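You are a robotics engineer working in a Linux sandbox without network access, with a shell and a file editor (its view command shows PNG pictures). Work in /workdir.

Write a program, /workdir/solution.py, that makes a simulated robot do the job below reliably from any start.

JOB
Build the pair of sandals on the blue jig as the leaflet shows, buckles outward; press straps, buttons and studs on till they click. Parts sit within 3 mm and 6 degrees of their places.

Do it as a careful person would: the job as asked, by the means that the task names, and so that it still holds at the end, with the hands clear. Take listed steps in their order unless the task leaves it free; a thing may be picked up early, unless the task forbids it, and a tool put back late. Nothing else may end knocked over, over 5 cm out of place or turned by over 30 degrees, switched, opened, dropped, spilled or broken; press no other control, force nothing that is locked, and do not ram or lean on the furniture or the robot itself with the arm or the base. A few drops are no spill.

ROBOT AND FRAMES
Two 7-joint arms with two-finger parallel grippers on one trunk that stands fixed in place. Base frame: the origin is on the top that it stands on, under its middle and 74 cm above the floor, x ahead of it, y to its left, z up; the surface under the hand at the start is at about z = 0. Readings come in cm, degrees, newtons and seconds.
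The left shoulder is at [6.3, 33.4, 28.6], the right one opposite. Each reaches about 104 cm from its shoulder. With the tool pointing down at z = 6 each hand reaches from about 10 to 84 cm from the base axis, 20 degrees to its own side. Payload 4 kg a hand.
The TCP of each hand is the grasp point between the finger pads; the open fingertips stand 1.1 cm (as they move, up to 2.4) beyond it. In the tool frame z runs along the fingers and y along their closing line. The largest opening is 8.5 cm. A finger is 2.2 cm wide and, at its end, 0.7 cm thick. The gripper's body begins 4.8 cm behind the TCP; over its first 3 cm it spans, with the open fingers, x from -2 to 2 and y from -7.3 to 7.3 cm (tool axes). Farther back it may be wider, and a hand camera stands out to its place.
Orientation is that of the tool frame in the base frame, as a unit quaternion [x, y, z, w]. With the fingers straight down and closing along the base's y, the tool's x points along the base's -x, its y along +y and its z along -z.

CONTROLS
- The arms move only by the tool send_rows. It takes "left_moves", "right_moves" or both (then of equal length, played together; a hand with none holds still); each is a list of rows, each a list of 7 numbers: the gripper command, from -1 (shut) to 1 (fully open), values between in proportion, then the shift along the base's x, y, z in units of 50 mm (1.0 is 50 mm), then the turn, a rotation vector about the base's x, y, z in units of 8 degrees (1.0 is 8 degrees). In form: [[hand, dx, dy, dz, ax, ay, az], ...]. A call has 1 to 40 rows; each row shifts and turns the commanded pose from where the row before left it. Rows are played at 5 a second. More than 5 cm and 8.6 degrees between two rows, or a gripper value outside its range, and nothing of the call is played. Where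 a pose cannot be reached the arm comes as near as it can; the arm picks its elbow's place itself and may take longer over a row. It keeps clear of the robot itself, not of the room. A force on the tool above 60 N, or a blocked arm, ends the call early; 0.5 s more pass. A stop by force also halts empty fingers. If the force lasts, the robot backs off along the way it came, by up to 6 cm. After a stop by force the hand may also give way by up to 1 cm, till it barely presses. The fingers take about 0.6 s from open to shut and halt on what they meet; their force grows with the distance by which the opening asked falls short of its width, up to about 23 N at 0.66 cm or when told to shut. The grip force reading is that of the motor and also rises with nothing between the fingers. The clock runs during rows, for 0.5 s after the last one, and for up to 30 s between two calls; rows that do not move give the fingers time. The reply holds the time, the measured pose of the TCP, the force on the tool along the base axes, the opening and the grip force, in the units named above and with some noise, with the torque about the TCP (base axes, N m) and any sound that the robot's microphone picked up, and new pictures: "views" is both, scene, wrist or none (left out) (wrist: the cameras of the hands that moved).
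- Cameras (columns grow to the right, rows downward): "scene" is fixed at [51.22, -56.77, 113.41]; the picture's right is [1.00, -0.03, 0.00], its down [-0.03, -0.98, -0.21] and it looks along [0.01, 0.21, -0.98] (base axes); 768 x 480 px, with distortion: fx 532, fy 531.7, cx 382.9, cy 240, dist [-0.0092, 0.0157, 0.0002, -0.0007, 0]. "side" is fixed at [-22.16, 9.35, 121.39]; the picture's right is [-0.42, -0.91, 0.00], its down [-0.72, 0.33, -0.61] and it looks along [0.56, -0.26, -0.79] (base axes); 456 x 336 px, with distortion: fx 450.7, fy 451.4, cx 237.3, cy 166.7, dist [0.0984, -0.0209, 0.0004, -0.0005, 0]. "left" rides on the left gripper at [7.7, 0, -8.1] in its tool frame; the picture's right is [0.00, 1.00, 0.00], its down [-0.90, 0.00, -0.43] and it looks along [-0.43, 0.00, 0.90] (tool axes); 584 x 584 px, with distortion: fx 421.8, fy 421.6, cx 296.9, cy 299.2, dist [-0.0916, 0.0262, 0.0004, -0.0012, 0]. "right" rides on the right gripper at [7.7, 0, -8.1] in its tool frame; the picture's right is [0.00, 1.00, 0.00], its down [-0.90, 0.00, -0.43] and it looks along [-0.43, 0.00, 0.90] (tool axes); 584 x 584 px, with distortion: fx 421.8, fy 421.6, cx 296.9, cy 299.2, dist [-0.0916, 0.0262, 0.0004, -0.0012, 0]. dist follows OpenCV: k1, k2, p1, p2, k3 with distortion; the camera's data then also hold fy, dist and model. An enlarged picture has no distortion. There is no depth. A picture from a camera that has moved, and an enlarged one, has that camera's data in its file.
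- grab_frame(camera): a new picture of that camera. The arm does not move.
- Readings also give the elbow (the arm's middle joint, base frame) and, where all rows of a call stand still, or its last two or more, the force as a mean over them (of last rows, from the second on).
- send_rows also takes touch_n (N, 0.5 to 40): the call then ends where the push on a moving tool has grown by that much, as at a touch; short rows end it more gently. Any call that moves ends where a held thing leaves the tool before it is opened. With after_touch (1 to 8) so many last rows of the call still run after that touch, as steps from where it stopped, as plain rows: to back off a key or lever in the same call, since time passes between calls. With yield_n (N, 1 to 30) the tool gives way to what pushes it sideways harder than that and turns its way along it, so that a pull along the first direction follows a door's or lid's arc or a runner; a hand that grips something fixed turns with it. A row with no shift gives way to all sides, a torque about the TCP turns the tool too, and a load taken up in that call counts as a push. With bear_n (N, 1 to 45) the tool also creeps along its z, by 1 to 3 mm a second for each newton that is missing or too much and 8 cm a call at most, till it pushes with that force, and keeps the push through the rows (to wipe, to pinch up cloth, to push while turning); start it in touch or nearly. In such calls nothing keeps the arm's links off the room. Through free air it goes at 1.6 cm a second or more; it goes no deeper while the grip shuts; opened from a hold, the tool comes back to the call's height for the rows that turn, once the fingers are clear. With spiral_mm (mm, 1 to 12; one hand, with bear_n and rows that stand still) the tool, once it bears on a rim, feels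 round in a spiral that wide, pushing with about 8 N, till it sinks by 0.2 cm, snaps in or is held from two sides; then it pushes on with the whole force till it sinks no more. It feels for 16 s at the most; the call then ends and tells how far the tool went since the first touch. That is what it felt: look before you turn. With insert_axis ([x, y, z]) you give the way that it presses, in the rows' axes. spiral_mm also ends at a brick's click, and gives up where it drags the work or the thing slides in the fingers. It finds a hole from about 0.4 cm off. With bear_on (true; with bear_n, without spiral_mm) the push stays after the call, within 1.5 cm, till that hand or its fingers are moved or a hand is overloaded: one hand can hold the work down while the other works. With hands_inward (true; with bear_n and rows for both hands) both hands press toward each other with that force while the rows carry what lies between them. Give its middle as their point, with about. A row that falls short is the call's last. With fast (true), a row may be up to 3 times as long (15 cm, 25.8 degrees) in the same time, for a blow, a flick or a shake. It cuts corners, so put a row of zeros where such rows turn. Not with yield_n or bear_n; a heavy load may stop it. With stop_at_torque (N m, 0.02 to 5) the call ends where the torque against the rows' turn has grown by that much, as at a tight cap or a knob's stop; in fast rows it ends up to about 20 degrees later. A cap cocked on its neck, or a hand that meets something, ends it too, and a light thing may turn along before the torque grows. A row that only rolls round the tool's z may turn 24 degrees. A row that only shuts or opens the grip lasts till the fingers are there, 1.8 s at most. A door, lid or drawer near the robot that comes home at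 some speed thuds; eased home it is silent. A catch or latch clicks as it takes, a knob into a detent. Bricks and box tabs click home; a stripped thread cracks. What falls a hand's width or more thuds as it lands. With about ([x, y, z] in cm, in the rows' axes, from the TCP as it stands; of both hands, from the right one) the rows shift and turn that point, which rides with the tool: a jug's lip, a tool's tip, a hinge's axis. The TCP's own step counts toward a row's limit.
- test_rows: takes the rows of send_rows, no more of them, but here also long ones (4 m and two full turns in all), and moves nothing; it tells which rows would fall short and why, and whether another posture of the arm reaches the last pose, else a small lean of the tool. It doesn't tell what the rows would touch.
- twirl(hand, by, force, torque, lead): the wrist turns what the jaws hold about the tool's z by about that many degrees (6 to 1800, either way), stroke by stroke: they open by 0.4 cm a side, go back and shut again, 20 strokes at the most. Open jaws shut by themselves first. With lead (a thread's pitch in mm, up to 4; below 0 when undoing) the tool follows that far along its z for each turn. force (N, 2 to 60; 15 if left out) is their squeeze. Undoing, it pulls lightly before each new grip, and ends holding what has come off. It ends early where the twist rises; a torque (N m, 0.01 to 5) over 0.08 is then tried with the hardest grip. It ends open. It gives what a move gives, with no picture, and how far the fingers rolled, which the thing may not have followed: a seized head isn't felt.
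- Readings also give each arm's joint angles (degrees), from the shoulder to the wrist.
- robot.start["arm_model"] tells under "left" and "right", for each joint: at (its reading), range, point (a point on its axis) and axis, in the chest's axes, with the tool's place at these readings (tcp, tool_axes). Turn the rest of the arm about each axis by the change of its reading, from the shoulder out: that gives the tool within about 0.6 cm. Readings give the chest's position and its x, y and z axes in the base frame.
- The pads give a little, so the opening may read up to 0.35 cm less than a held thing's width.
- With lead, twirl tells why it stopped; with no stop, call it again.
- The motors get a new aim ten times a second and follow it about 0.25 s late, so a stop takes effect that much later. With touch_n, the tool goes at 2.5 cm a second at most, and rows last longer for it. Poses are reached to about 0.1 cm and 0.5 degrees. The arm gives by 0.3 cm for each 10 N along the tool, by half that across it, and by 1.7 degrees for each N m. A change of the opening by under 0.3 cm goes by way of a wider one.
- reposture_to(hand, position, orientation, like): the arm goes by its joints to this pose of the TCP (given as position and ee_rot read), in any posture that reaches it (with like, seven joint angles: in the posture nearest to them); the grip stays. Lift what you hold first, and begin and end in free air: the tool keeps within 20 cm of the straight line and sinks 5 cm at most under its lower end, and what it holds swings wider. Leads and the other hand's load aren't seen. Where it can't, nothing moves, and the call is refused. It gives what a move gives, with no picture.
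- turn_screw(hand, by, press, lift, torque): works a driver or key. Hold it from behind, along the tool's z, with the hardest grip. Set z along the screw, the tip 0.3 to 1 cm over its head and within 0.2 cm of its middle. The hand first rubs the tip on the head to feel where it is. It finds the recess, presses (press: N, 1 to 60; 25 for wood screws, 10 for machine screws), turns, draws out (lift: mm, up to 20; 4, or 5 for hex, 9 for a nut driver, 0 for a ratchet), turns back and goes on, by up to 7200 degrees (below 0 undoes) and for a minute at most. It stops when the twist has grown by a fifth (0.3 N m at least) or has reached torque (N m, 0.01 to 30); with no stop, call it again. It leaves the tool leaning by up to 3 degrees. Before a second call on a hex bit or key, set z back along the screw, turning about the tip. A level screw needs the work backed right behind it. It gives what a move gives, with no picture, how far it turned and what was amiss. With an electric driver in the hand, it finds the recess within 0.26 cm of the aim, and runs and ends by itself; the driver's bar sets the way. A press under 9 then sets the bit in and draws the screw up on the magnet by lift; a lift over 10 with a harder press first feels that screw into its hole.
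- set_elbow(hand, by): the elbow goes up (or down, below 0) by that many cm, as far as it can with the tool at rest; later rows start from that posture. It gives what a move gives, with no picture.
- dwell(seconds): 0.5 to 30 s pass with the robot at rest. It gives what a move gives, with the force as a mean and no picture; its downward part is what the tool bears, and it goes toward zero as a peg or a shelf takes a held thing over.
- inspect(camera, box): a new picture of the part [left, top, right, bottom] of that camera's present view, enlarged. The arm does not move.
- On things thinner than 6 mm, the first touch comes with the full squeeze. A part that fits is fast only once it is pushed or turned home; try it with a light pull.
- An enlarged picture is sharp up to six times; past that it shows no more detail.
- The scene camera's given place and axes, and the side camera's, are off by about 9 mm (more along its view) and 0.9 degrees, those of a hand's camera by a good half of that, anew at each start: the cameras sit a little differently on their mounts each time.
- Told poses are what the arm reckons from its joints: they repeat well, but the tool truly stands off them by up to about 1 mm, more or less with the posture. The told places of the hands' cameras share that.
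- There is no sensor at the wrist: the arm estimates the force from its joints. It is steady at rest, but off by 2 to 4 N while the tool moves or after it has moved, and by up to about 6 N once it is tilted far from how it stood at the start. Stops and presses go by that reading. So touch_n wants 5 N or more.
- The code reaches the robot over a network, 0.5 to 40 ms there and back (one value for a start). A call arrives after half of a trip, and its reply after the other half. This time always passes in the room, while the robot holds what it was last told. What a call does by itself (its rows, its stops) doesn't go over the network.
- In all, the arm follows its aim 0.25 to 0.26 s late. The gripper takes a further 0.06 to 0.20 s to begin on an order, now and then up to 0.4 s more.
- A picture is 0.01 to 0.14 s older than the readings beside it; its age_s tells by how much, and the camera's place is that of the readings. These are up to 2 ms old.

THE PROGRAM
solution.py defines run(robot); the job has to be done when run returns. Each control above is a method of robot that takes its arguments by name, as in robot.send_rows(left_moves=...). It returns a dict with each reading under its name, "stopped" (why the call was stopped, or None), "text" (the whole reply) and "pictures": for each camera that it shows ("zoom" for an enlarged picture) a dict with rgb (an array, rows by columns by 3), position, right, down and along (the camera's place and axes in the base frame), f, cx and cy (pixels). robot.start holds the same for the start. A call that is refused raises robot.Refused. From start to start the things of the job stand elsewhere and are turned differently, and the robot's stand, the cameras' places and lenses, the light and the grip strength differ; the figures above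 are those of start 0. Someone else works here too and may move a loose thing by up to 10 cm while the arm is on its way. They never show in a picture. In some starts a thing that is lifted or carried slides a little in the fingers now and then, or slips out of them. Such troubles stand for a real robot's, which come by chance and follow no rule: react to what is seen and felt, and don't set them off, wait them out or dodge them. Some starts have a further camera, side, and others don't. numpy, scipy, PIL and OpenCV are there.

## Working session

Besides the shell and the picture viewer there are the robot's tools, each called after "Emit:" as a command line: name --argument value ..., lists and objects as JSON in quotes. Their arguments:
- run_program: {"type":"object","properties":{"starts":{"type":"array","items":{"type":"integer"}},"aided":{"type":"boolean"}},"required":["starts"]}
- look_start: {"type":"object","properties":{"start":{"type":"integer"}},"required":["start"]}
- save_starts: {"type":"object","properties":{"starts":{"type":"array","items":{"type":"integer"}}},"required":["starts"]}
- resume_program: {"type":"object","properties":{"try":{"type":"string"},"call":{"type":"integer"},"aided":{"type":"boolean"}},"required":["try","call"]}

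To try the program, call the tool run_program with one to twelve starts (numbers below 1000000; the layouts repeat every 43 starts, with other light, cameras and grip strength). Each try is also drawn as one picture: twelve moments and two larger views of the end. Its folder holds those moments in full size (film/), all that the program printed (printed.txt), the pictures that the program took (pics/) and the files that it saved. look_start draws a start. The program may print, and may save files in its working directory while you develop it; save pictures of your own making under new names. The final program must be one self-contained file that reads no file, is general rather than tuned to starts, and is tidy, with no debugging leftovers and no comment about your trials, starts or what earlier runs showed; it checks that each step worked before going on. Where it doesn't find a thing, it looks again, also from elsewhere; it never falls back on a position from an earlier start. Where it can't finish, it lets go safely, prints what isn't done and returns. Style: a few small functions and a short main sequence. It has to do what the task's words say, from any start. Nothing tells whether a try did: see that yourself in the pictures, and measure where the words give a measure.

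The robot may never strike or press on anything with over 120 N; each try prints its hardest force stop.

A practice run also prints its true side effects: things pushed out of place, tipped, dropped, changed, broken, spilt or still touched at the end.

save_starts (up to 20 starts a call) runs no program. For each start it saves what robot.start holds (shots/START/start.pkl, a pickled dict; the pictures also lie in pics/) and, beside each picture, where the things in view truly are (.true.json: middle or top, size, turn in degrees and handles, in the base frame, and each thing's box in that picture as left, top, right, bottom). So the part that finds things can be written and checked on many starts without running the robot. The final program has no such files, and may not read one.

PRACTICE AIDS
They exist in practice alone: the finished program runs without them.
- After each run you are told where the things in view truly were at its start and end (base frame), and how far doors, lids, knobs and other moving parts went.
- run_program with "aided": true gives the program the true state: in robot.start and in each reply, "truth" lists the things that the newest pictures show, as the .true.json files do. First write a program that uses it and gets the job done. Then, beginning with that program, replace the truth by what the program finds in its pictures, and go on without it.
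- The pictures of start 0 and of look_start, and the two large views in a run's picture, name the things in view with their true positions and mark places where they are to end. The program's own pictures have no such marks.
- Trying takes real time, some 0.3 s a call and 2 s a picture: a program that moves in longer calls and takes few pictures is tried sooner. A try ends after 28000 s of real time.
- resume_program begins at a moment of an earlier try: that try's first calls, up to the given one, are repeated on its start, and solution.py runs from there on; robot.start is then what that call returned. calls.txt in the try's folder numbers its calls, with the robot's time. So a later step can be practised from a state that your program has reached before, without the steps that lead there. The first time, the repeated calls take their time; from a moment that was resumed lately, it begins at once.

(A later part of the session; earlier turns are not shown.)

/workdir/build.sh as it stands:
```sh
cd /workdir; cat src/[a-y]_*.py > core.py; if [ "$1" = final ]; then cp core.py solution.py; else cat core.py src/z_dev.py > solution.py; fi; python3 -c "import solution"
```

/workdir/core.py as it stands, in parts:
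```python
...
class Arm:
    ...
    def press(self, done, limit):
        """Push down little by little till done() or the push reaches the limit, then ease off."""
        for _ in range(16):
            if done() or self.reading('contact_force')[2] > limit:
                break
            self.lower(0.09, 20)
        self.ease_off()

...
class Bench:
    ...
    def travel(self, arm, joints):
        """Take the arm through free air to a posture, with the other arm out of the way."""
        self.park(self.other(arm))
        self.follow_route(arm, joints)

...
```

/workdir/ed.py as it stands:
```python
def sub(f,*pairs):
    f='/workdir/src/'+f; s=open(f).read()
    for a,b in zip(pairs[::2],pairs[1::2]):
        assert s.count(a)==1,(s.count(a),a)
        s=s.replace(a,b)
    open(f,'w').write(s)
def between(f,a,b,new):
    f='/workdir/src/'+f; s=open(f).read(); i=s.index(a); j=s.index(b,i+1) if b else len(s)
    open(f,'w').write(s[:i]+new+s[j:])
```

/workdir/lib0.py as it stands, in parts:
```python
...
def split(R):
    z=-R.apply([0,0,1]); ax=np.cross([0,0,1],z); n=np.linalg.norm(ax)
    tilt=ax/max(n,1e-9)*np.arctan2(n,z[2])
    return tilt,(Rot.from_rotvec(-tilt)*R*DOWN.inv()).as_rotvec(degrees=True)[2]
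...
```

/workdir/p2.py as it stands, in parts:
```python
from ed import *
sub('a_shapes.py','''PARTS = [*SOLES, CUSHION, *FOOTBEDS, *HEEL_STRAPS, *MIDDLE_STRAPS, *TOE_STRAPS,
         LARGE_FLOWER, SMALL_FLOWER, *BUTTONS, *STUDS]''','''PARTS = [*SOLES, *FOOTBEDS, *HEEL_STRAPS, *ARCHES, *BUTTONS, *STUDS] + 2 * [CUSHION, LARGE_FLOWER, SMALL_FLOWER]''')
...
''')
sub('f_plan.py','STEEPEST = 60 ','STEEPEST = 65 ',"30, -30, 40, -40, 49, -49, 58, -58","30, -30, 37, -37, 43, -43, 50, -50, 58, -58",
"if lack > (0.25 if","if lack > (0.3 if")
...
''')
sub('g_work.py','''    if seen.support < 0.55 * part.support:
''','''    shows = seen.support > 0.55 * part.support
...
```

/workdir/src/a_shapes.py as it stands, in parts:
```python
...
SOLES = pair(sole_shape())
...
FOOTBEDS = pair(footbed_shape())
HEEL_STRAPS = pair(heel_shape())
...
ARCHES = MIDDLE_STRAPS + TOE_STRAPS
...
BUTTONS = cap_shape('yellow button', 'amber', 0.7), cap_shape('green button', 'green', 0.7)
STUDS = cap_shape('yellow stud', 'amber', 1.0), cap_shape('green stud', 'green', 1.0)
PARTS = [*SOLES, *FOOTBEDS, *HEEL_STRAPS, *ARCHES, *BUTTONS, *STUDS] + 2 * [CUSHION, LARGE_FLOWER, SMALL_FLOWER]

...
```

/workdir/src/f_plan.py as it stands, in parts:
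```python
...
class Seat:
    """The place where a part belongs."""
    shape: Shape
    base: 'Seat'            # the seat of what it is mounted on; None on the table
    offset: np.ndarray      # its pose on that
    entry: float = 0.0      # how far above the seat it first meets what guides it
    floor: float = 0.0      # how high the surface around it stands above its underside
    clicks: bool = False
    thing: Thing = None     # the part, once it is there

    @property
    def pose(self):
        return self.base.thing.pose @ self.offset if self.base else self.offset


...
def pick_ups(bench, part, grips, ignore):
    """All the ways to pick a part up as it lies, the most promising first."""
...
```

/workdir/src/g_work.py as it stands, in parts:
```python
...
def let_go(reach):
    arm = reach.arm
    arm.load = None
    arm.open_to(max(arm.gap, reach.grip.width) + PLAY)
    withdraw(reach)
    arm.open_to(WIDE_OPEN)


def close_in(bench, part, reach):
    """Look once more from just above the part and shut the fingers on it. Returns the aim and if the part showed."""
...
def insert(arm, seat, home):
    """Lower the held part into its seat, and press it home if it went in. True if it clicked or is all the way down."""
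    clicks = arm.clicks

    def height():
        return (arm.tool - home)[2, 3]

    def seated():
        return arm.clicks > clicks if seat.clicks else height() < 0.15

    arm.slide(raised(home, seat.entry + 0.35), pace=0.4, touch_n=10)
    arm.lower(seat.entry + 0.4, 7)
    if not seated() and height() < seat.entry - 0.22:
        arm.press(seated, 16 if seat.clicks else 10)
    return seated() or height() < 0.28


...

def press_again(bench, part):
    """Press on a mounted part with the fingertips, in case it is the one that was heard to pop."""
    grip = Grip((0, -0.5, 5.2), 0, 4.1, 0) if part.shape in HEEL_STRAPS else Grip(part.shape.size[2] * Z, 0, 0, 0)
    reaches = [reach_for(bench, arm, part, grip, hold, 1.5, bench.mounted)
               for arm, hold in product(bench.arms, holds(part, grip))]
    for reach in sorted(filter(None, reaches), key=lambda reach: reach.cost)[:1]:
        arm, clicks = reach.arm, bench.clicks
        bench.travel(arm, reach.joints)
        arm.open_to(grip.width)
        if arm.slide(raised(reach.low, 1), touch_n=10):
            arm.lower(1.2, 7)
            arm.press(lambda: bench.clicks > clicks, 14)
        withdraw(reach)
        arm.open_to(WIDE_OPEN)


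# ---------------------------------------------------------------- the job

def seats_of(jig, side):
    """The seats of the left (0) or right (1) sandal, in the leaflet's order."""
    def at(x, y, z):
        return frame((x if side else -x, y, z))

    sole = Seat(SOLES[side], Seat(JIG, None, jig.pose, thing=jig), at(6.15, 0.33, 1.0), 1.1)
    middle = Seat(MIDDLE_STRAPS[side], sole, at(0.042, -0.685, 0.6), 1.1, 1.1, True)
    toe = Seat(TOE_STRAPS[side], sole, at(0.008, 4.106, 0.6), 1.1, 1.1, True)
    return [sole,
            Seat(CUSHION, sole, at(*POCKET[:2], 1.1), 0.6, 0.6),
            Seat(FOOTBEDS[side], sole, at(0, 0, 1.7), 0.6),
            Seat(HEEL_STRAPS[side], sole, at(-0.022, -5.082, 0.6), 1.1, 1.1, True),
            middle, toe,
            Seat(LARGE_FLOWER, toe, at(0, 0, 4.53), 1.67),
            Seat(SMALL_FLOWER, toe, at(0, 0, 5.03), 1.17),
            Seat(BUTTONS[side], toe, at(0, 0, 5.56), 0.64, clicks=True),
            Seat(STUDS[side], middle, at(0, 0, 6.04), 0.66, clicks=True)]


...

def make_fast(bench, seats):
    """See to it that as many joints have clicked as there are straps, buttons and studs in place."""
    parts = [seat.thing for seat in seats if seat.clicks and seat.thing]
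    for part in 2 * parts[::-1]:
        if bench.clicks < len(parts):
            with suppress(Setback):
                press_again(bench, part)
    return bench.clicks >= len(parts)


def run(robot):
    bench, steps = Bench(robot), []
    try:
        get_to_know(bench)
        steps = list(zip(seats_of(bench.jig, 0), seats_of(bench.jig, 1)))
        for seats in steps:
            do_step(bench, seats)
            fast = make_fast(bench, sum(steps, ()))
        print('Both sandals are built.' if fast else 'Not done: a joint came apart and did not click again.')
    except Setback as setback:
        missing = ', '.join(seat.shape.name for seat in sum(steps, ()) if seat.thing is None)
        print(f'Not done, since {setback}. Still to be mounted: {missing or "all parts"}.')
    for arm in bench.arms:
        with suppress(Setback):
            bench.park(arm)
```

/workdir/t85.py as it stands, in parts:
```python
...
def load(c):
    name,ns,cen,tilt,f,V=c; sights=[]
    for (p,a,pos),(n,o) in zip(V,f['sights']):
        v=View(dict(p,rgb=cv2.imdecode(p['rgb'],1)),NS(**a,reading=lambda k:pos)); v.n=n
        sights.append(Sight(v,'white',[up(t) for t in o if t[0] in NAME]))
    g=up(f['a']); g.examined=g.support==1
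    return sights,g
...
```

```bash
cd /workdir && sed -n 672,730p runs/027_start56/log.txt | cut -c1-160; echo ------; sed -n 845,870p runs/012_start6/log.txt | cut -c1-170; echo -----; sed -n 295,345p runs/015_start3/log.txt | grep -A22 "INS left toe" | cut -c1-170
```

```text
  load #628 [0. 0. 0.] [-0.  0. -0.] 1.08
   #629 t1177 send r p[ 53.92 -22.39  11.4 ] F[ 1. -0.  4.] gap 1.40  
  load #630 [-0.  0.  0.] [-0. -0. -0.] 1.08
  fit #630 aim_at right toe strap [-0.02  0.05 -0.  ] [-0.  -0.  -0.1] 0.95
   #631 t1178 send r p[ 53.94 -22.42  10.92] F[2. 1. 3.] gap 1.40  
   #632 t1180 send r p[ 53.93 -22.36   9.92] F[ 2. -0.  2.] gap 1.40  
   #633 t1181 send r p[ 53.93 -22.36   9.85] F[ 1. -0.  2.] gap 1.40  
   #634 t1182 send r p[ 53.94 -22.36   9.82] F[ 0. -0.  4.] gap 1.40  
   #635 t1183 send r p[ 53.93 -22.34   9.76] F[0. 0. 6.] gap 1.40  heard: snap
   #636 t1184 send r p[ 53.93 -22.34   9.76] F[0. 0. 4.] gap 1.40  
  INS green button OK #630 [-0.03 -0.03] -0.08/2 -0.15/2 -0.18/4 -0.24/6<snap> -0.24/4
   #637 t1185 send r p[ 53.89 -22.36   9.71] F[ 1. -1.  1.] gap 2.32  heard: pop
   #638 t1186 send r p[ 53.68 -23.33  13.27] F[ 1. -1.  1.] gap 2.32  
   #639 t1188 send r p[ 53.68 -23.32  13.25] F[ 1. -1.  1.] gap 8.52  
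   #641 t1192 repo r p[ 59.75 -25.06  25.22] F[ 3.  1. -2.] gap 8.52 [  2  47   0  48 -10 100 -33] 
  HOME #642 green button [-0.14 -0.08  0.18] [-0.5  1.1  0.5] dz 0.20 sup 0.80
   #643 t1194 repo r p[ 65.58 -15.57  17.68] F[ 3. -1.  2.] gap 8.52 [  7  58  -1  39 -18  93  -9] 
   #645 t1197 repo r p[58.26 -3.09 17.73] F[ 2. -1.  0.] gap 8.52 [41 50  1 56 20 80 18] 
  see #646 #644 yellow button (1.00) -> yellow button [ 60.68 -10.01   0.  ] [-0.   0.   1.7] 1.00 cpu 0.2
PLAN yellow button [ 60.68 -10.01   0.  ] [-0.   0.   1.7] 1.0 right tilt 0 cost 9 10 home cpu 0.4
   #647 t1201 repo r p[60.7  -9.99 13.2 ] F[ 1.  0. -0.] gap 8.52 [23 47  0 68  0 65 69] 
   #648 t1206 send r p[ 60.72 -10.01   4.47] F[ 3. -0. -0.] gap 2.28  
  fit #649 close_in yellow button [ 0.02  0.07 -0.  ] [-0.   0.   2.3] 1.00
   #650 t1208 send r p[60.71 -9.96  2.74] F[ 3. -0.  2.] gap 2.28  
   #651 t1209 send r p[60.72 -9.96  2.74] F[ 2. -0.  2.] gap 1.40  
  load #652 [ 0.01  0.01 -0.  ] [-0. -0. -0.] 1.00
   #653 t1212 send r p[60.71 -9.99 13.23] F[4. 1. 0.] gap 1.40  
   #654 t1213 send r p[ 53.5  -11.13  13.45] F[ 3.  1. -0.] gap 1.40  
   #655 t1214 repo r p[ 53.52 -11.12  13.42] F[ 4.  0. -0.] gap 1.40 [25 38  1 85  0 56 44] 
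   #656 t1216 send r p[ 45.29 -13.2   13.28] F[ 3.  2. -1.] gap 1.40  
   #657 t1217 repo r p[ 45.3  -13.2   13.26] F[ 3.  2. -2.] gap 1.40 [ 27  30   0 102   0  48  20] 
  load #658 [ 0. -0.  0.] [ 0. -0. -0.] 1.08
   #659 t1218 send r p[ 45.31 -13.19  11.32] F[3. 2. 1.] gap 1.40  
  load #660 [0. 0. 0.] [-0. -0. -0.] 1.08
  fit #660 aim_at left toe strap [ 0.    0.01 -0.  ] [-0.  -0.  -0.3] 0.96
   #661 t1220 send r p[ 45.32 -13.18  10.9 ] F[4. 2. 1.] gap 1.40  
   #662 t1222 send r p[ 45.33 -13.16   9.9 ] F[2. 3. 3.] gap 1.40  heard: snap
  INS yellow button OK #660 [-0.02  0.02] 0.00/3<snap>
   #663 t1223 send r p[ 45.34 -13.15   9.79] F[2. 3. 1.] gap 2.32  
   #664 t1224 send r p[ 45.28 -13.21  13.23] F[2. 2. 0.] gap 2.32  
   #665 t1226 send r p[ 45.28 -13.21  13.21] F[2. 3. 0.] gap 8.52  
! PRESS AGAIN green button
   #666 t1232 repo r p[ 53.31 -21.03  14.1 ] F[2. 1. 1.] gap 8.48 [ 14  34   0  92   0  54 121] 
   #667 t1234 send r p[ 53.32 -21.03  14.09] F[2. 1. 1.] gap 0.00  
   #668 t1235 send r p[ 53.32 -21.04  11.8 ] F[2. 2. 0.] gap 0.00  
   #669 t1238 send r p[ 53.33 -21.    10.75] F[2. 1. 5.] gap 0.00  heard: snap
   #670 t1239 send r p[ 53.32 -21.    10.77] F[3. 1. 2.] gap 0.00  
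   #671 t1240 send r p[ 53.3  -21.02  14.14] F[4. 2. 1.] gap 0.00  
   #672 t1241 send r p[ 53.31 -21.02  14.12] F[4. 2. 1.] gap 8.48  
   #673 t1244 repo r p[ 42.9  -20.96  14.07] F[ 3. -4. -1.] gap 8.48 [ -7  45  -2  92 -30  80 106] 
   #675 t1247 repo r p[42.05 -6.   16.8 ] F[ 4. -0. -1.] gap 8.48 [34 49 -1 65 -2 96 81] 
  see #674 #676 yellow stud (1.00) -> yellow stud [ 34.3  -11.26   0.  ] [-0.  -0.  -3.9] 1.00 cpu 0.2
PLAN yellow stud [ 34.3  -11.26   0.  ] [-0.  -0.  -3.9] 1.0 right tilt 0 cost 10 6 home cpu 0.7
   #677 t1251 repo r p[ 34.34 -11.32  13.2 ] F[5. 1. 0.] gap 8.48 [ 35  21  -2 118   1  41  93] 
   #678 t1256 send r p[ 34.36 -11.29   4.49] F[1. 0. 1.] gap 2.92  
  fit #679 close_in yellow stud [0.   0.09 0.  ] [-0.  0.  1.] 1.00
   #680 t1258 send r p[ 34.34 -11.14   2.75] F[ 2. -0.  0.] gap 2.92  
   #681 t1260 send r p[ 34.34 -11.14   2.75] F[ 2. -0. -0.] gap 2.00  
  load #682 [0.02 0.01 0.  ] [ 0.  -0.  -0.1] 1.00
------
   #561 t891 send r p[32.75 -6.04 11.44] F[1. 1. 1.] gap 1.99  head pan, tilt: [-18.0, 63.1]
  hover err [-0.08 -0.    0.97]
   #562 t892 send r p[32.84 -6.03 11.33] F[0. 1. 0.] gap 1.99  head pan, tilt: [-18.0, 63.1]
  hover err [0.01 0.01 0.86]
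   #563 t894 send r p[32.89 -6.05 10.37] F[-2.  0.  2.] gap 1.99  head pan, tilt: [-18.0, 63.1] heard: snap, pop
  seat err [ 0.06 -0.01 -0.1 ]
   #564 t896 send r p[32.89 -6.04  9.83] F[-4. -1. 20.] gap 1.99  head pan, tilt: [-18.0, 63.1] heard: snap
  press err [ 0.06 -0.   -0.64]
   #565 t899 send r p[32.8  -6.11  9.87] F[0. 3. 0.] gap 3.04  head pan, tilt: [-18.0, 63.1]
   #566 t900 send r p[32.74 -6.08 14.62] F[-1.  2. -1.] gap 3.04  head pan, tilt: [-18.0, 63.1]
   #567 t902 send r p[32.74 -6.08 14.6 ] F[ 0.  2. -0.] gap 8.50  head pan, tilt: [-18.0, 63.1]
  fit #568 put_down yellow stud [ 0.04 -0.16 -0.  ] [ 0.  -0.  -0.1] 1.00
  fit #568 put_down yellow stud [ 0.   -0.05 -0.09] [ 0.5 -0.2  0.2] 1.00
   #569 t906 repo r p[ 37.32 -26.33  54.8 ] F[1. 1. 0.] gap 8.50 [ 19   0   7  62   0 110 104] head pan, tilt: [-18.0, 63.1]
-----
  INS left toe strap MISS #297 [ 0.04 -0.03] 0.02/3 -0.07/5<snap> -0.05/5<pop>
   #302 t580 send r p[ 37.78 -26.32   6.05] F[-1.  0. -0.] gap 7.14  
   #303 t581 send r p[ 37.78 -26.31   6.37] F[-2.  0. -1.] gap 7.14  
  load #304 [0. 0. 0.] [0. 0. 0.] 0.70
  fit #304 aim_at left sole [ 0.03 -0.1   0.03] [ 0.   0.  -0.1] 0.12
   #305 t582 send r p[ 37.68 -26.47   5.9 ] F[-0.  0.  2.] gap 7.14  
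   #306 t585 send r p[ 37.73 -26.43   4.7 ] F[1. 2. 2.] gap 7.14  heard: snap TOUCH
  INS left toe strap OK #304 [-0.    0.04] 0.22/2<snap>
   #307 t587 send r p[ 37.72 -26.45   4.58] F[0. 0. 1.] gap 8.19  
   #308 t589 send r p[ 38.89 -26.18  13.28] F[-2. -1.  1.] gap 8.19  
   #309 t590 send r p[ 38.89 -26.18  13.27] F[-2. -1.  1.] gap 8.46  
   #310 t592 repo r p[ 50.53 -62.7   18.65] F[-1.  0.  1.] gap 8.46 [-17  31   1  96  38  49  -2] 
   #312 t597 repo r p[ 42.14 -67.26  18.5 ] F[ 0. -1.  1.] gap 8.46 [-50  19   0 118 -34  17 -45] 
  see #311 #313 right toe strap (0.61) -> right toe strap [ 50.17 -71.53  -0.  ] [-0.   0.  56.3] 0.93 cpu 0.4
  fit #311 face_buckle right toe strap [-0.01 -0.02 -0.  ] [-0.   0.   0.4] 0.96
PLAN right toe strap [ 50.17 -71.53  -0.  ] [-0.   0.  56.3] 0.93 right tilt 20 cost 142 104 RELAY [ 57.4  -64.34  -0.  ] [ 0.  0. 90.] cpu 1.0
   #314 t605 repo r p[ 52.52 -68.85  16.16] F[-1. -2.  2.] gap 8.46 [-28  48  -1  64  21  74  70] 
   #315 t609 send r p[ 50.89 -70.64   9.53] F[-2. -0.  1.] gap 3.04  
  fit #316 pick_up right toe strap [-0.01  0.05  0.  ] [0.  0.  0.2] 0.98
   #317 t612 send r p[ 50.37 -71.19   5.68] F[-1. -0.  1.] gap 3.04  
   #318 t613 send r p[ 50.37 -71.19   5.68] F[-1. -0.  0.] gap 1.76  
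  load #319 [-0.03 -0.04 -0.  ] [ 0.   0.  -0.4] 0.98
```

```bash
cd /workdir && cat resume.py; cat > t93.py <<'E'
import pickle,numpy as np
st,L=pickle.load(open('runs/028_start87/log.pkl','rb'))
for n in (577,579,594,596,612,614):
    print(n,L[n-1][0])
    for t in L[n-1][2].get('truth') or []:
        if 'middle strap' in t['name'] or 'stud' in t['name'] or 'sole' in t['name']: print('   ',{k:v for k,v in t.items() if k in('name','centre','tilt','turn','yaw','turn_deg')})
print(L[578][2]['truth'][0])
print(L[580][2]['text'])
E
python3 t93.py; sed -n 579,583p runs/028_start87/calls.txt | cut -c1-200
```

```text
# python3 resume.py 023_51 n stalls -> solution.py that restores the bench from the first snapshot at or after call n
import sys,pickle,os
os.system('sh build.sh')
name,n=sys.argv[1],int(sys.argv[2]); d='/workdir/runs/'+name.replace('_','_start')
s=[x for x in pickle.load(open(d+'/snap.pkl','rb')) if x['n']>=n][0]
start=pickle.load(open(d+'/log.pkl','rb'))[0]; V,F,M=pickle.load(open(d+'/fits.pkl','rb'))
import numpy as np,base64,zlib
lens={h:dict(start['pictures'][h],rgb=[0]*584) for h in M}
gains={v['arm']:v['gains'] for v in V}
blob=base64.b64encode(zlib.compress(pickle.dumps((dict(s,replies=None),lens,M,gains))))
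open('solution.py','a').write('''
import base64,zlib
_S,_L,_M,_G=pickle.loads(zlib.decompress(base64.b64decode(%r)))
LIMIT=330
def _run(robot):
    robot.start['pictures']=_L; s=_S
    NAME={x.name:x for x in PARTS+[JIG]}; up=lambda t:Thing(NAME[t[0]],t[1],t[2])
    b=Bench(robot); b.fixtures+=[Thing(sh,p) for sh,p in zip((WALL,WALL,LEAFLET),s['fix'])]
    b.loose=[replace(up(t),examined=t[3]) for t in s['loose']]; b.mounted=[up(t) for t in s['mounted']]; b.jig=b.mounted[0]; b.clutter=s['clutter']; b.cloth=s.get('cloth',b.cloth)
    for a in b.arms: a.mount=_M[a.name]; a.gains=_G.get(a.name); b.choose_berth(a)
    part=b.loose[s['part']]; steps=list(zip(seats_of(b.jig,0),seats_of(b.jig,1))); b.upset.add(part.shape); b.stalls=%s
    for st in sum(steps,()):
        if st.base.thing: st.thing=next((t for t in b.mounted if t.shape is st.shape and norm(origin(t.pose-st.pose))<1.5),None)
        if st.thing: b.unmounted.remove(st.shape)
    do_step(b,[p for p in steps if any(x.shape is part.shape for x in p)][0])
'''%(blob,sys.argv[3] if len(sys.argv)>3 else 0))
print('resume at call',s['n'])
577 inspect
    {'name': 'left sandal sole', 'centre': [49.3, -23.3, 2.2], 'yaw': -45.0, 'tilt': 0}
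    {'name': 'right sandal sole', 'centre': [58.1, -32.0, 2.2], 'yaw': -45.0, 'tilt': 0}
    {'name': 'left middle strap', 'centre': [48.7, -23.6, 5.0], 'yaw': -45.0, 'tilt': 0}
    {'name': 'strap stud', 'centre': [48.8, -23.7, 11.3], 'yaw': -108.0, 'tilt': 1}
579 inspect
    {'name': 'left sandal sole', 'centre': [49.3, -23.3, 2.2], 'yaw': -45.0, 'tilt': 0}
    {'name': 'right sandal sole', 'centre': [58.1, -32.0, 2.2], 'yaw': -45.0, 'tilt': 0}
    {'name': 'left middle strap', 'centre': [48.7, -23.6, 5.0], 'yaw': -45.0, 'tilt': 0}
    {'name': 'strap stud', 'centre': [48.6, -23.8, 9.6], 'yaw': -108.0, 'tilt': 1}
594 inspect
    {'name': 'left sandal sole', 'centre': [49.3, -23.3, 2.2], 'yaw': -45.0, 'tilt': 0}
    {'name': 'right sandal sole', 'centre': [58.1, -32.0, 2.2], 'yaw': -45.0, 'tilt': 0}
    {'name': 'left middle strap', 'centre': [48.7, -23.6, 5.0], 'yaw': -45.0, 'tilt': 0}
    {'name': 'strap stud', 'centre': [48.8, -23.7, 8.3], 'yaw': -109.0, 'tilt': 0}
596 inspect
    {'name': 'left sandal sole', 'centre': [49.3, -23.3, 2.2], 'yaw': -45.0, 'tilt': 0}
    {'name': 'right sandal sole', 'centre': [58.1, -32.0, 2.2], 'yaw': -45.0, 'tilt': 0}
    {'name': 'left middle strap', 'centre': [48.7, -23.6, 5.0], 'yaw': -45.0, 'tilt': 0}
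    {'name': 'strap stud', 'centre': [48.8, -23.7, 8.3], 'yaw': -109.0, 'tilt': 0}
612 inspect
    {'name': 'left sandal sole', 'centre': [49.3, -23.3, 2.2], 'yaw': -45.0, 'tilt': 0}
    {'name': 'right sandal sole', 'centre': [58.1, -32.0, 2.2], 'yaw': -45.0, 'tilt': 0}
    {'name': 'left middle strap', 'centre': [48.7, -23.6, 5.0], 'yaw': -45.0, 'tilt': 0}
    {'name': 'strap stud', 'centre': [48.8, -23.7, 8.3], 'yaw': -109.0, 'tilt': 0}
614 inspect
    {'name': 'left sandal sole', 'centre': [49.3, -23.3, 2.2], 'yaw': -45.0, 'tilt': 0}
    {'name': 'right sandal sole', 'centre': [58.1, -32.0, 2.2], 'yaw': -45.0, 'tilt': 0}
    {'name': 'left middle strap', 'centre': [48.7, -23.6, 5.0], 'yaw': -45.0, 'tilt': 0}
    {'name': 'strap stud', 'centre': [48.8, -23.7, 8.3], 'yaw': -109.0, 'tilt': 0}
{'name': 'left sandal sole', 'centre': [49.3, -23.3, 2.2], 'size': [7.8, 18.1, 2.3], 'yaw': -45.0, 'tilt': 0, 'foot_top_z': [1.0, 3.3]}
time: 1019.1
left_position: [37.35, 26.35, 54.78]
left_ee_rot: [0.956, -0.284, 0.07, -0.005]
left_contact_force: [-2.0, -1.0, 0.8]
left_moment: [0.22, -0.22, -0.1]
left_finger_gap: 8.52
left_gripper_force: 0.0
left_joint angles: [13.5, -0.1, 1.8, 62.0, -0.1, 110.1, 21.4]
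left_elbow: [6.1, 33.5, 70.72]
right_position: [48.73, -23.9, 10.53]
right_ee_rot: [0.926, 0.379, 0.003, -0.003]
right_contact_force: [2.1, 1.9, 2.5]
right_moment: [0.02, 0.43, 0.0]
right_finger_gap: 2.01
right_gripper_force: 29.5
right_joint angles: [11.8, 31.6, 0.3, 105.2, -0.8, 43.0, 33.5]
right_elbow: [27.71, -29.0, 64.39]
right joints allow a turn about the tool's z of: [270.0, -200.0]
chest position: [0.02, 0.01, 28.59]
chest axes: [[1.0, 0.0, 0.0], [0.0, 1.0, 0.0], [0.0, 0.0, 1.0]]
heard: snap, pop
579 1015.5 s inspect
580 1016.8 s send_rows
581 1019.1 s send_rows
582 1020.0 s send_rows
583 1021.0 s send_rows
```

```bash
cd /workdir && cat > solution.py <<'E'
import numpy as np
def run(robot):
    def mv(d,g=-1,n=1,**k):
        r=robot.send_rows(right_moves=[[g,*(np.array(d)/5/n),0,0,0]]*n+[[g,0,0,0,0,0,0]],**k)
        print(d,r['right_position'],r['right_contact_force'],r['right_finger_gap'],r.get('heard',''),r['stopped'] or ''); return r
    def tr():
        r=robot.inspect(camera='right',box=[0,0,584,584])
        print('   ',[(t['name'],t['centre'],t['tilt']) for t in r['truth'] if t['name'] in('left middle strap','strap stud','left sandal sole')])
    mv([0,0,0.25]); tr()
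    mv([0,0,-0.25],n=2,touch_n=7); mv([0,0,-0.09]); mv([0,0,-0.09])
    mv([0,0,0.7],n=2); tr()
    mv([0,0,-0.52],n=4,touch_n=7); mv([0,0,-0.09]); mv([0,0,-0.09])
    mv([0,0,1.3],n=2); tr()
    mv([0,0,-1.12],n=8,touch_n=7); mv([0,0,-0.09]); mv([0,0,-0.09])
    mv([0,0,0.7],n=2); tr()
E
```

```text
(no output)
```

Emit:
resume_program --try "028_start87" --call 581 --aided true

```text
start 87: the program ran to its end; ended at 1034 s after 17 calls; force stops 0; side effects: sd stud l is still touched; picture: runs/029_start87/film.png
truly, at the start (base frame, cm): left sandal sole middle [38.2, -14.0, 1.2], turned -42.0 degrees; left footbed middle [31.1, -4.2, 2.0], turned -66.0 degrees; heel cushion middle [67.4, -12.3, 0.6], turned 165.0 degrees; large flower middle [39.4, 7.7, 2.0], turned -45.0 degrees; small flower middle [35.1, 11.9, 2.0], turned -45.0 degrees; right sandal sole middle [47.1, -50.0, 1.2], turned 50.0 degrees; right footbed middle [77.1, -51.5, 2.0], turned -50.0 degrees; heel cushion middle [68.7, -22.5, 0.6], turned -75.0 degrees; large flower middle [89.0, -40.4, 2.0], turned -7.0 degrees; small flower middle [95.0, -41.1, 2.0], turned -7.0 degrees; left toe strap middle [20.8, -35.6, 3.1], turned -2.0 degrees; left middle strap middle [15.7, -10.7, 3.4], turned 82.0 degrees; left heel strap middle [34.7, -37.8, 2.6], turned 100.0 degrees; flower button middle [55.6, -0.7, 0.6], turned -140.0 degrees; strap stud middle [50.0, 3.1, 0.6], turned -64.0 degrees; right toe strap middle [76.8, -26.3, 3.1], turned 96.0 degrees
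truly, at the end (base frame, cm): left sandal sole middle [49.3, -23.3, 2.2], turned -45.0 degrees; left footbed middle [49.3, -23.2, 3.0], turned -45.0 degrees; heel cushion middle [45.2, -27.4, 2.7], turned -146.0 degrees; large flower middle [52.3, -20.3, 6.4], turned -45.0 degrees; small flower middle [52.3, -20.4, 6.9], turned -105.0 degrees; right sandal sole middle [58.1, -32.0, 2.2], turned -45.0 degrees; right footbed middle [58.2, -32.1, 3.0], turned -45.0 degrees; heel cushion middle [53.9, -36.2, 2.7], turned -95.0 degrees; large flower middle [61.0, -29.1, 6.4], turned 15.0 degrees; small flower middle [61.1, -29.1, 6.9], turned 15.0 degrees; left toe strap middle [52.2, -20.3, 4.7], turned -45.0 degrees; left middle strap middle [48.7, -23.7, 5.4], turned -45.0 degrees; left heel strap middle [44.8, -27.6, 4.2], turned -45.0 degrees; flower button middle [52.3, -20.4, 7.8], turned 173.0 degrees; strap stud middle [48.7, -23.8, 8.7], turned -109.0 degrees; right toe strap middle [61.1, -29.2, 4.7], turned -45.0 degrees
[0, 0, 0.25] [48.69, -23.88, 10.71] [1.8, 0.9, -1.4] 2.01  
    [('left sandal sole', [49.3, -23.3, 2.2], 0), ('left middle strap', [48.7, -23.7, 5.1], 1), ('strap stud', [48.7, -23.8, 8.4], 1)]
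[0, 0, -0.25] [48.71, -23.86, 10.63] [0.6, -0.1, 1.9] 2.01  
[0, 0, -0.09] [48.72, -23.89, 10.53] [1.1, -0.8, 2.7] 2.01  
[0, 0, -0.09] [48.72, -23.86, 10.52] [0.3, -0.5, 7.2] 2.01  
[0, 0, 0.7] [48.68, -23.93, 10.97] [-2.1, 1.3, 0.5] 2.01  
    [('left sandal sole', [49.3, -23.3, 2.2], 1), ('left middle strap', [48.7, -23.7, 5.4], 1), ('strap stud', [48.7, -23.8, 8.7], 1)]
[0, 0, -0.52] [48.72, -23.84, 10.57] [-2.8, 0.8, 4.5] 2.01  
[0, 0, -0.09] [48.74, -23.85, 10.52] [-2.3, -0.9, 3.6] 2.01  
[0, 0, -0.09] [48.76, -23.84, 10.53] [-2.7, -1.1, 4.6] 2.01  
[0, 0, 1.3] [48.66, -23.86, 11.59] [-1.7, 1.3, -0.8] 2.01  
    [('left sandal sole', [49.3, -23.3, 2.2], 0), ('left middle strap', [48.7, -23.7, 6.0], 1), ('strap stud', [48.7, -23.8, 9.3], 1)]
[0, 0, -1.12] [48.71, -23.88, 10.6] [1.2, 3.0, 4.9] 2.01  
[0, 0, -0.09] [48.7, -23.88, 10.53] [2.2, 2.0, 4.7] 2.01  
[0, 0, -0.09] [48.72, -23.87, 10.52] [1.3, 2.3, 6.1] 2.01  
[0, 0, 0.7] [48.65, -23.85, 10.99] [-0.1, 3.2, -0.3] 2.01  
    [('left sandal sole', [49.3, -23.3, 2.2], 0), ('left middle strap', [48.7, -23.7, 5.4], 1), ('strap stud', [48.7, -23.8, 8.7], 1)]
```

```bash
cd /workdir && cat > exp_head.py <<'E'
import numpy as np
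from scipy.spatial.transform import Rotation as R
def run(robot):
    def mv(d,g=-1,n=1,t=0,**k):
        r=robot.send_rows(right_moves=[[g,*(np.array(d)/5/n),0,0,t/8/n]]*n+[[g,0,0,0,0,0,0]],**k)
        print(np.round(d,2),r['right_position'],r['right_contact_force'],r['right_finger_gap'],r.get('heard',''),(r['stopped'] or '')[:20]); return r
    def tr():
        r=robot.inspect(camera='right',box=[0,0,584,584])
        print('   ',[(t['centre'],t['tilt']) for t in r['truth'] if t['name'] in('left middle strap','strap stud','left sandal sole')])
E
cp exp_head.py solution.py; cat >> solution.py <<'E'
    g=2*6.6/8.5-1
    r=mv([0,0,0],g=g)
    y=R.from_quat(r['right_ee_rot']).as_matrix()[:,1]; a=np.degrees(np.arctan2(y[1],y[0])); print(a)
    t=(-45-a+90)%180-90
    r=mv([0,0,0],g=g,t=t,n=12)
    p=np.array(r['right_position']); d=np.array([48.65,-23.63,4.94])-p
    mv(d*[1,1,0],g=g); mv(d*[0,0,1],g=g,n=10,touch_n=8)
    mv([0,0,0]); tr()
    for _ in range(6): mv([0,0,-0.09])
    mv([0,0,1.0],n=2); tr()
E
```

```text
(no output)
```

Emit:
resume_program --try "028_start87" --call 581 --aided true

```text
start 87: the program ran to its end; ended at 1036 s after 14 calls; force stops 0; side effects: sd middle l is still touched; picture: runs/030_start87/film.png
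truly, at the start (base frame, cm): left sandal sole middle [38.2, -14.0, 1.2], turned -42.0 degrees; left footbed middle [31.1, -4.2, 2.0], turned -66.0 degrees; heel cushion middle [67.4, -12.3, 0.6], turned 165.0 degrees; large flower middle [39.4, 7.7, 2.0], turned -45.0 degrees; small flower middle [35.1, 11.9, 2.0], turned -45.0 degrees; right sandal sole middle [47.1, -50.0, 1.2], turned 50.0 degrees; right footbed middle [77.1, -51.5, 2.0], turned -50.0 degrees; heel cushion middle [68.7, -22.5, 0.6], turned -75.0 degrees; large flower middle [89.0, -40.4, 2.0], turned -7.0 degrees; small flower middle [95.0, -41.1, 2.0], turned -7.0 degrees; left toe strap middle [20.8, -35.6, 3.1], turned -2.0 degrees; left middle strap middle [15.7, -10.7, 3.4], turned 82.0 degrees; left heel strap middle [34.7, -37.8, 2.6], turned 100.0 degrees; flower button middle [55.6, -0.7, 0.6], turned -140.0 degrees; strap stud middle [50.0, 3.1, 0.6], turned -64.0 degrees; right toe strap middle [76.8, -26.3, 3.1], turned 96.0 degrees
truly, at the end (base frame, cm): left sandal sole middle [49.3, -23.2, 2.5], turned -45.0 degrees; left footbed middle [49.3, -23.2, 3.4], turned -45.0 degrees; heel cushion middle [45.2, -27.5, 3.0], turned -146.0 degrees; large flower middle [52.2, -20.3, 6.8], turned -45.0 degrees; small flower middle [52.2, -20.4, 7.3], turned -105.0 degrees; right sandal sole middle [58.1, -32.0, 2.2], turned -45.0 degrees; right footbed middle [58.2, -32.1, 3.0], turned -45.0 degrees; heel cushion middle [53.9, -36.2, 2.7], turned -95.0 degrees; large flower middle [61.0, -29.1, 6.4], turned 15.0 degrees; small flower middle [61.1, -29.1, 6.9], turned 15.0 degrees; left toe strap middle [52.1, -20.3, 5.1], turned -45.0 degrees; left middle strap middle [48.7,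 -23.6, 5.3], turned -45.0 degrees; left heel strap middle [44.7, -27.6, 4.5], turned -45.0 degrees; flower button middle [52.2, -20.4, 8.2], turned 173.0 degrees; strap stud middle [48.7, -23.7, 8.6], turned -109.0 degrees; right toe strap middle [61.1, -29.2, 4.7], turned -45.0 degrees
[0 0 0] [48.74, -23.9, 10.45] [0.6, 1.1, -1.1] 6.69  
-45.58875341589546
[0 0 0] [48.74, -23.9, 10.45] [-0.2, 0.3, 0.0] 6.69  
[-0.09  0.27 -0.  ] [48.62, -23.66, 10.45] [-1.2, 0.9, 1.3] 6.69  
[-0.    0.   -5.51] [48.57, -23.69, 4.9] [0.2, -0.2, -0.3] 6.69  
[0 0 0] [48.67, -23.64, 4.95] [0.9, -0.4, -1.2] 5.52  
    [([49.3, -23.3, 2.2], 0), ([48.7, -23.6, 5.0], 0), ([48.8, -23.7, 8.3], 0)]
[ 0.    0.   -0.09] [48.72, -23.64, 4.95] [1.8, -0.1, 2.7] 5.52 snap 
[ 0.    0.   -0.09] [48.72, -23.64, 4.95] [1.9, 0.5, 4.3] 5.52  
[ 0.    0.   -0.09] [48.72, -23.64, 4.95] [1.6, 0.4, 6.5] 5.52  
[ 0.    0.   -0.09] [48.72, -23.64, 4.95] [0.8, 0.5, 8.5] 5.52  
[ 0.    0.   -0.09] [48.72, -23.64, 4.95] [0.2, 0.6, 10.9] 5.52  
[ 0.    0.   -0.09] [48.72, -23.64, 4.95] [0.1, 0.6, 10.8] 5.52  
[0. 0. 1.] [48.66, -23.65, 5.26] [4.1, 2.6, -3.0] 5.52  
    [([49.3, -23.2, 2.5], 1), ([48.7, -23.6, 5.3], 0), ([48.7, -23.7, 8.6], 0)]
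```

```bash
cd /workdir && sh build.sh; cat > t94.py <<'E'
import re,glob,collections,pickle,numpy as np
F=collections.defaultdict(list)
for f in sorted(glob.glob('runs/0[12]*/log.txt')):
    if f<'runs/016': continue
    for l in open(f):
        m=re.match(r'  INS \w+ (\w+).*?/(-?\d+)<snap',l)
        if m: F[m[1]].append(int(m[2]))
for k,v in F.items(): print(k,len(v),sorted(v)[-12:])
for f in sorted(glob.glob('runs/0[12]*/log.txt')):
    L=open(f).read().split('\n'); P=None
    for i,l in enumerate(L):
        m=re.match(r'Setback: the (\w+) (sole|footbed) slipped',l)
        if m:
            inj=any('DROP' in x for x in L[max(0,i-14):i])
            n=int([re.match(r'\s+#(\d+)',x) for x in L[:i] if re.match(r'\s+#(\d+)',x)][-1][1])
            try: P=P or pickle.load(open(f[:-3]+'pkl','rb'))[1]
            except Exception: print(f,'nopkl'); continue
            out=None
            for e in P[n:n+12]:
                if e[0]=='inspect':
                    for t in e[2].get('truth') or []:
                        if m[1] in t['name'] and m[2] in t['name']: out=out or (t['centre'],t['tilt'])
            print(f[5:-8],m[1],m[2],'inj' if inj else 'REAL',n,out)
E
python3 t94.py
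```

```text
heel 158 [5, 6, 6, 6, 6, 6, 6, 7, 7, 7, 8, 12]
middle 166 [6, 6, 6, 6, 6, 6, 6, 6, 6, 6, 7, 8]
toe 157 [6, 6, 6, 6, 6, 6, 6, 6, 7, 7, 7, 8]
button 151 [5, 5, 5, 5, 5, 6, 6, 6, 6, 6, 6, 7]
stud 144 [4, 5, 5, 5, 5, 5, 5, 5, 5, 5, 5, 6]
015_start7 left sole REAL 57 None
015_start7 left footbed REAL 178 None
016_start14 right sole inj 63 ([32.4, -21.1, 1.2], 0)
016_start14 right footbed inj 199 ([34.3, -32.0, 2.0], 0)
016_start14 left footbed inj 240 ([32.9, 29.0, 1.4], 25)
016_start15 right sole inj 91 ([5.2, -60.8, 1.2], 0)
016_start16 right sole inj 72 ([30.0, -20.5, 1.2], 0)
016_start16 left footbed inj 191 ([36.3, 19.5, 2.0], 0)
016_start16 right footbed inj 232 ([30.6, -32.5, 2.0], 0)
016_start2 left footbed inj 191 ([30.2, -7.6, 2.0], 0)
016_start23 right sole REAL 95 ([30.0, -44.6, 2.8], 33)
016_start23 right footbed REAL 354 ([31.9, -48.9, 0.3], 0)
016_start24 left sole inj 82 ([29.1, -10.0, 1.2], 0)
016_start24 left footbed inj 187 ([23.0, -0.3, 1.4], 27)
016_start26 left sole inj 84 ([47.4, 15.7, 1.2], 0)
016_start26 left sole REAL 98 ([45.2, 8.7, 2.2], 20)
016_start26 right footbed inj 371 ([24.1, -34.5, 2.0], 0)
016_start27 right footbed inj 240 ([30.5, -51.8, 2.0], 0)
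016_start6 left footbed inj 212 ([19.3, 17.9, 2.0], 0)
016_start9 left sole inj 85 ([10.7, -20.9, 1.2], 0)
016_start9 right footbed inj 437 ([24.9, -65.4, 2.0], 0)
018_start2 left sole REAL 54 ([37.2, -30.7, 1.8], 11)
018_start2 right footbed inj 221 ([73.1, -49.7, 2.0], 0)
018_start21 left sole inj 55 ([15.7, -18.1, 1.2], 0)
018_start21 left sole REAL 72 ([34.1, -25.9, 2.8], 11)
018_start26 left sole REAL 53 ([46.2, 15.0, 1.2], 0)
018_start26 left sole inj 69 ([47.0, 16.0, 1.2], 0)
018_start26 right sole REAL 115 ([33.3, -13.1, 2.8], 12)
018_start26 right footbed REAL 372 ([22.7, -33.6, 2.0], 0)
018_start26 right footbed inj 388 ([24.0, -34.5, 2.0], 0)
018_start26 left footbed inj 429 ([32.0, 26.1, 2.0], 0)
018_start5 right footbed REAL 167 ([53.9, -28.7, 0.3], 0)
020_start11 left sole inj 61 ([35.0, 18.3, 0.9], 178)
020_start17 left sole inj 59 ([23.0, -18.1, 1.2], 0)
020_start17 left footbed inj 182 ([28.9, -8.9, 1.0], 8)
020_start18 right sole inj 59 ([32.2, -10.9, 3.1], 18)
020_start24 right footbed REAL 187 ([67.4, -43.2, 2.0], 0)
020_start25 left footbed inj 384 ([25.3, -5.8, 0.8], 9)
020_start7 right footbed REAL 210 ([63.9, -38.7, 2.0], 0)
022_start2 left sole REAL 69 ([46.9, -26.4, 2.8], 7)
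022_start59 left sole REAL 56 ([13.5, -9.7, 1.2], 0)
022_start59 left sole REAL 69 ([13.8, -9.0, 1.2], 0)
022_start59 left sole REAL 82 ([13.8, -9.3, 1.2], 0)
023_start68 right sole REAL 99 ([35.9, -37.3, 2.9], 11)
023_start68 right sole REAL 139 ([24.2, -12.4, 1.2], 0)
027_start64 left sole REAL 54 ([14.7, -17.9, 1.2], 0)
028_start103 left sole REAL 69 ([41.9, -16.0, 2.7], 5)
028_start103 left sole REAL 89 ([23.3, -28.1, 1.2], 0)
028_start92 right sole REAL 61 ([10.4, -20.0, 1.2], 0)
028_start96 left sole REAL 58 ([44.6, -17.4, 2.3], 167)
```

```bash
cd /workdir && cp -r src src_028 && python3 - <<'E'
from ed import *
between('g_work.py','def press_again(','# ---------------------------------------------------------------- the job','''def press_again(bench, part):
    """Take hold of a mounted part and press it, in case it is the one that was heard to pop."""
    reaches = pick_ups(bench, part, [grip for grip in part.shape.grips if grip.mounts], bench.mounted)
    if reach := min(islice(reaches, 12), key=lambda reach: reach.cost, default=None):
        clicks = bench.clicks
        bench.travel(reach.arm, reach.joints)
        close_in(bench, part, reach)
        reach.arm.press(lambda: bench.clicks > clicks, 8)
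        let_go(reach)


def make_fast(bench):
    """See to it that as many joints have clicked as there are straps, buttons and studs in place."""
    parts = [part for part in bench.mounted if part.shape in CLICKING]
    for part in 2 * sorted(parts, key=lambda part: norm(part.centre - bench.mounted[-1].centre)):
        if bench.clicks < len(parts):
            with suppress(Setback):
                press_again(bench, part)
    return bench.clicks >= len(parts)


''')
between('g_work.py','def make_fast(bench, seats):','def run(robot):','')
sub('g_work.py','fast = make_fast(bench, sum(steps, ()))','fast = make_fast(bench)',
 'if seat.clicks else height()','if seat.shape in CLICKING else height()',
 '16 if seat.clicks else 10','16 if seat.shape in CLICKING else 10',
 'at(0.042, -0.685, 0.6), 1.1, 1.1, True)','at(0.042, -0.685, 0.6), 1.1, 1.1)',
 'at(0.008, 4.106, 0.6), 1.1, 1.1, True)','at(0.008, 4.106, 0.6), 1.1, 1.1)',
 'at(-0.022, -5.082, 0.6), 1.1, 1.1, True)','at(-0.022, -5.082, 0.6), 1.1, 1.1)',
 '0.64, clicks=True)','0.64)','0.66, clicks=True)','0.66)')
sub('f_plan.py','    clicks: bool = False\n','')
sub('a_shapes.py','PARTS = [*SOLES, *FOOTBEDS, *HEEL_STRAPS, *ARCHES, *BUTTONS, *STUDS] + 2 *','CLICKING = HEEL_STRAPS + ARCHES + BUTTONS + STUDS\nPARTS = [*SOLES, *FOOTBEDS, *CLICKING] + 2 *')
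E
grep -n "clicks" src/*.py | grep -v "arm.clicks\|bench.clicks\|self.clicks"
python3 resume.py 028_87 600 && cat >> solution.py <<'E'
    b.arms[0].clicks+=8
    print('FAST',make_fast(b),b.clicks)
LIMIT=900
E
```

```text
src/d_bench.py:65:    def clicks(self):
resume at call 600
```

Emit:
resume_program --try "028_start87" --call 600 --aided true

```text
start 87: the program ran to its end; ended at 1202 s after 117 calls; force stops 0; side effects: none; picture: runs/031_start87/film.png
truly, at the start (base frame, cm): left sandal sole middle [38.2, -14.0, 1.2], turned -42.0 degrees; left footbed middle [31.1, -4.2, 2.0], turned -66.0 degrees; heel cushion middle [67.4, -12.3, 0.6], turned 165.0 degrees; large flower middle [39.4, 7.7, 2.0], turned -45.0 degrees; small flower middle [35.1, 11.9, 2.0], turned -45.0 degrees; right sandal sole middle [47.1, -50.0, 1.2], turned 50.0 degrees; right footbed middle [77.1, -51.5, 2.0], turned -50.0 degrees; heel cushion middle [68.7, -22.5, 0.6], turned -75.0 degrees; large flower middle [89.0, -40.4, 2.0], turned -7.0 degrees; small flower middle [95.0, -41.1, 2.0], turned -7.0 degrees; left toe strap middle [20.8, -35.6, 3.1], turned -2.0 degrees; left middle strap middle [15.7, -10.7, 3.4], turned 82.0 degrees; left heel strap middle [34.7, -37.8, 2.6], turned 100.0 degrees; flower button middle [55.6, -0.7, 0.6], turned -140.0 degrees; strap stud middle [50.0, 3.1, 0.6], turned -64.0 degrees; right toe strap middle [76.8, -26.3, 3.1], turned 96.0 degrees
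truly, at the end (base frame, cm): left sandal sole middle [49.3, -23.3, 2.2], turned -45.0 degrees; left footbed middle [49.3, -23.2, 3.0], turned -45.0 degrees; heel cushion middle [45.2, -27.5, 2.7], turned -146.0 degrees; large flower middle [52.3, -20.3, 6.4], turned -45.0 degrees; small flower middle [52.3, -20.4, 6.9], turned -105.0 degrees; right sandal sole middle [58.1, -32.1, 2.2], turned -45.0 degrees; right footbed middle [58.2, -32.1, 3.0], turned -45.0 degrees; heel cushion middle [54.0, -36.2, 2.7], turned -95.0 degrees; large flower middle [61.0, -29.2, 6.4], turned 15.0 degrees; small flower middle [61.1, -29.2, 6.9], turned 15.0 degrees; left toe strap middle [52.2, -20.3, 4.7], turned -45.0 degrees; left middle strap middle [48.7, -23.6, 5.0], turned -45.0 degrees; left heel strap middle [44.8, -27.6, 4.2], turned -45.0 degrees; flower button middle [52.3, -20.4, 7.8], turned 173.0 degrees; strap stud middle [48.8, -23.7, 8.3], turned -109.0 degrees; right toe strap middle [61.1, -29.2, 4.7], turned -45.0 degrees
END sim 1202 real 316 cpu 6 pics 14
```

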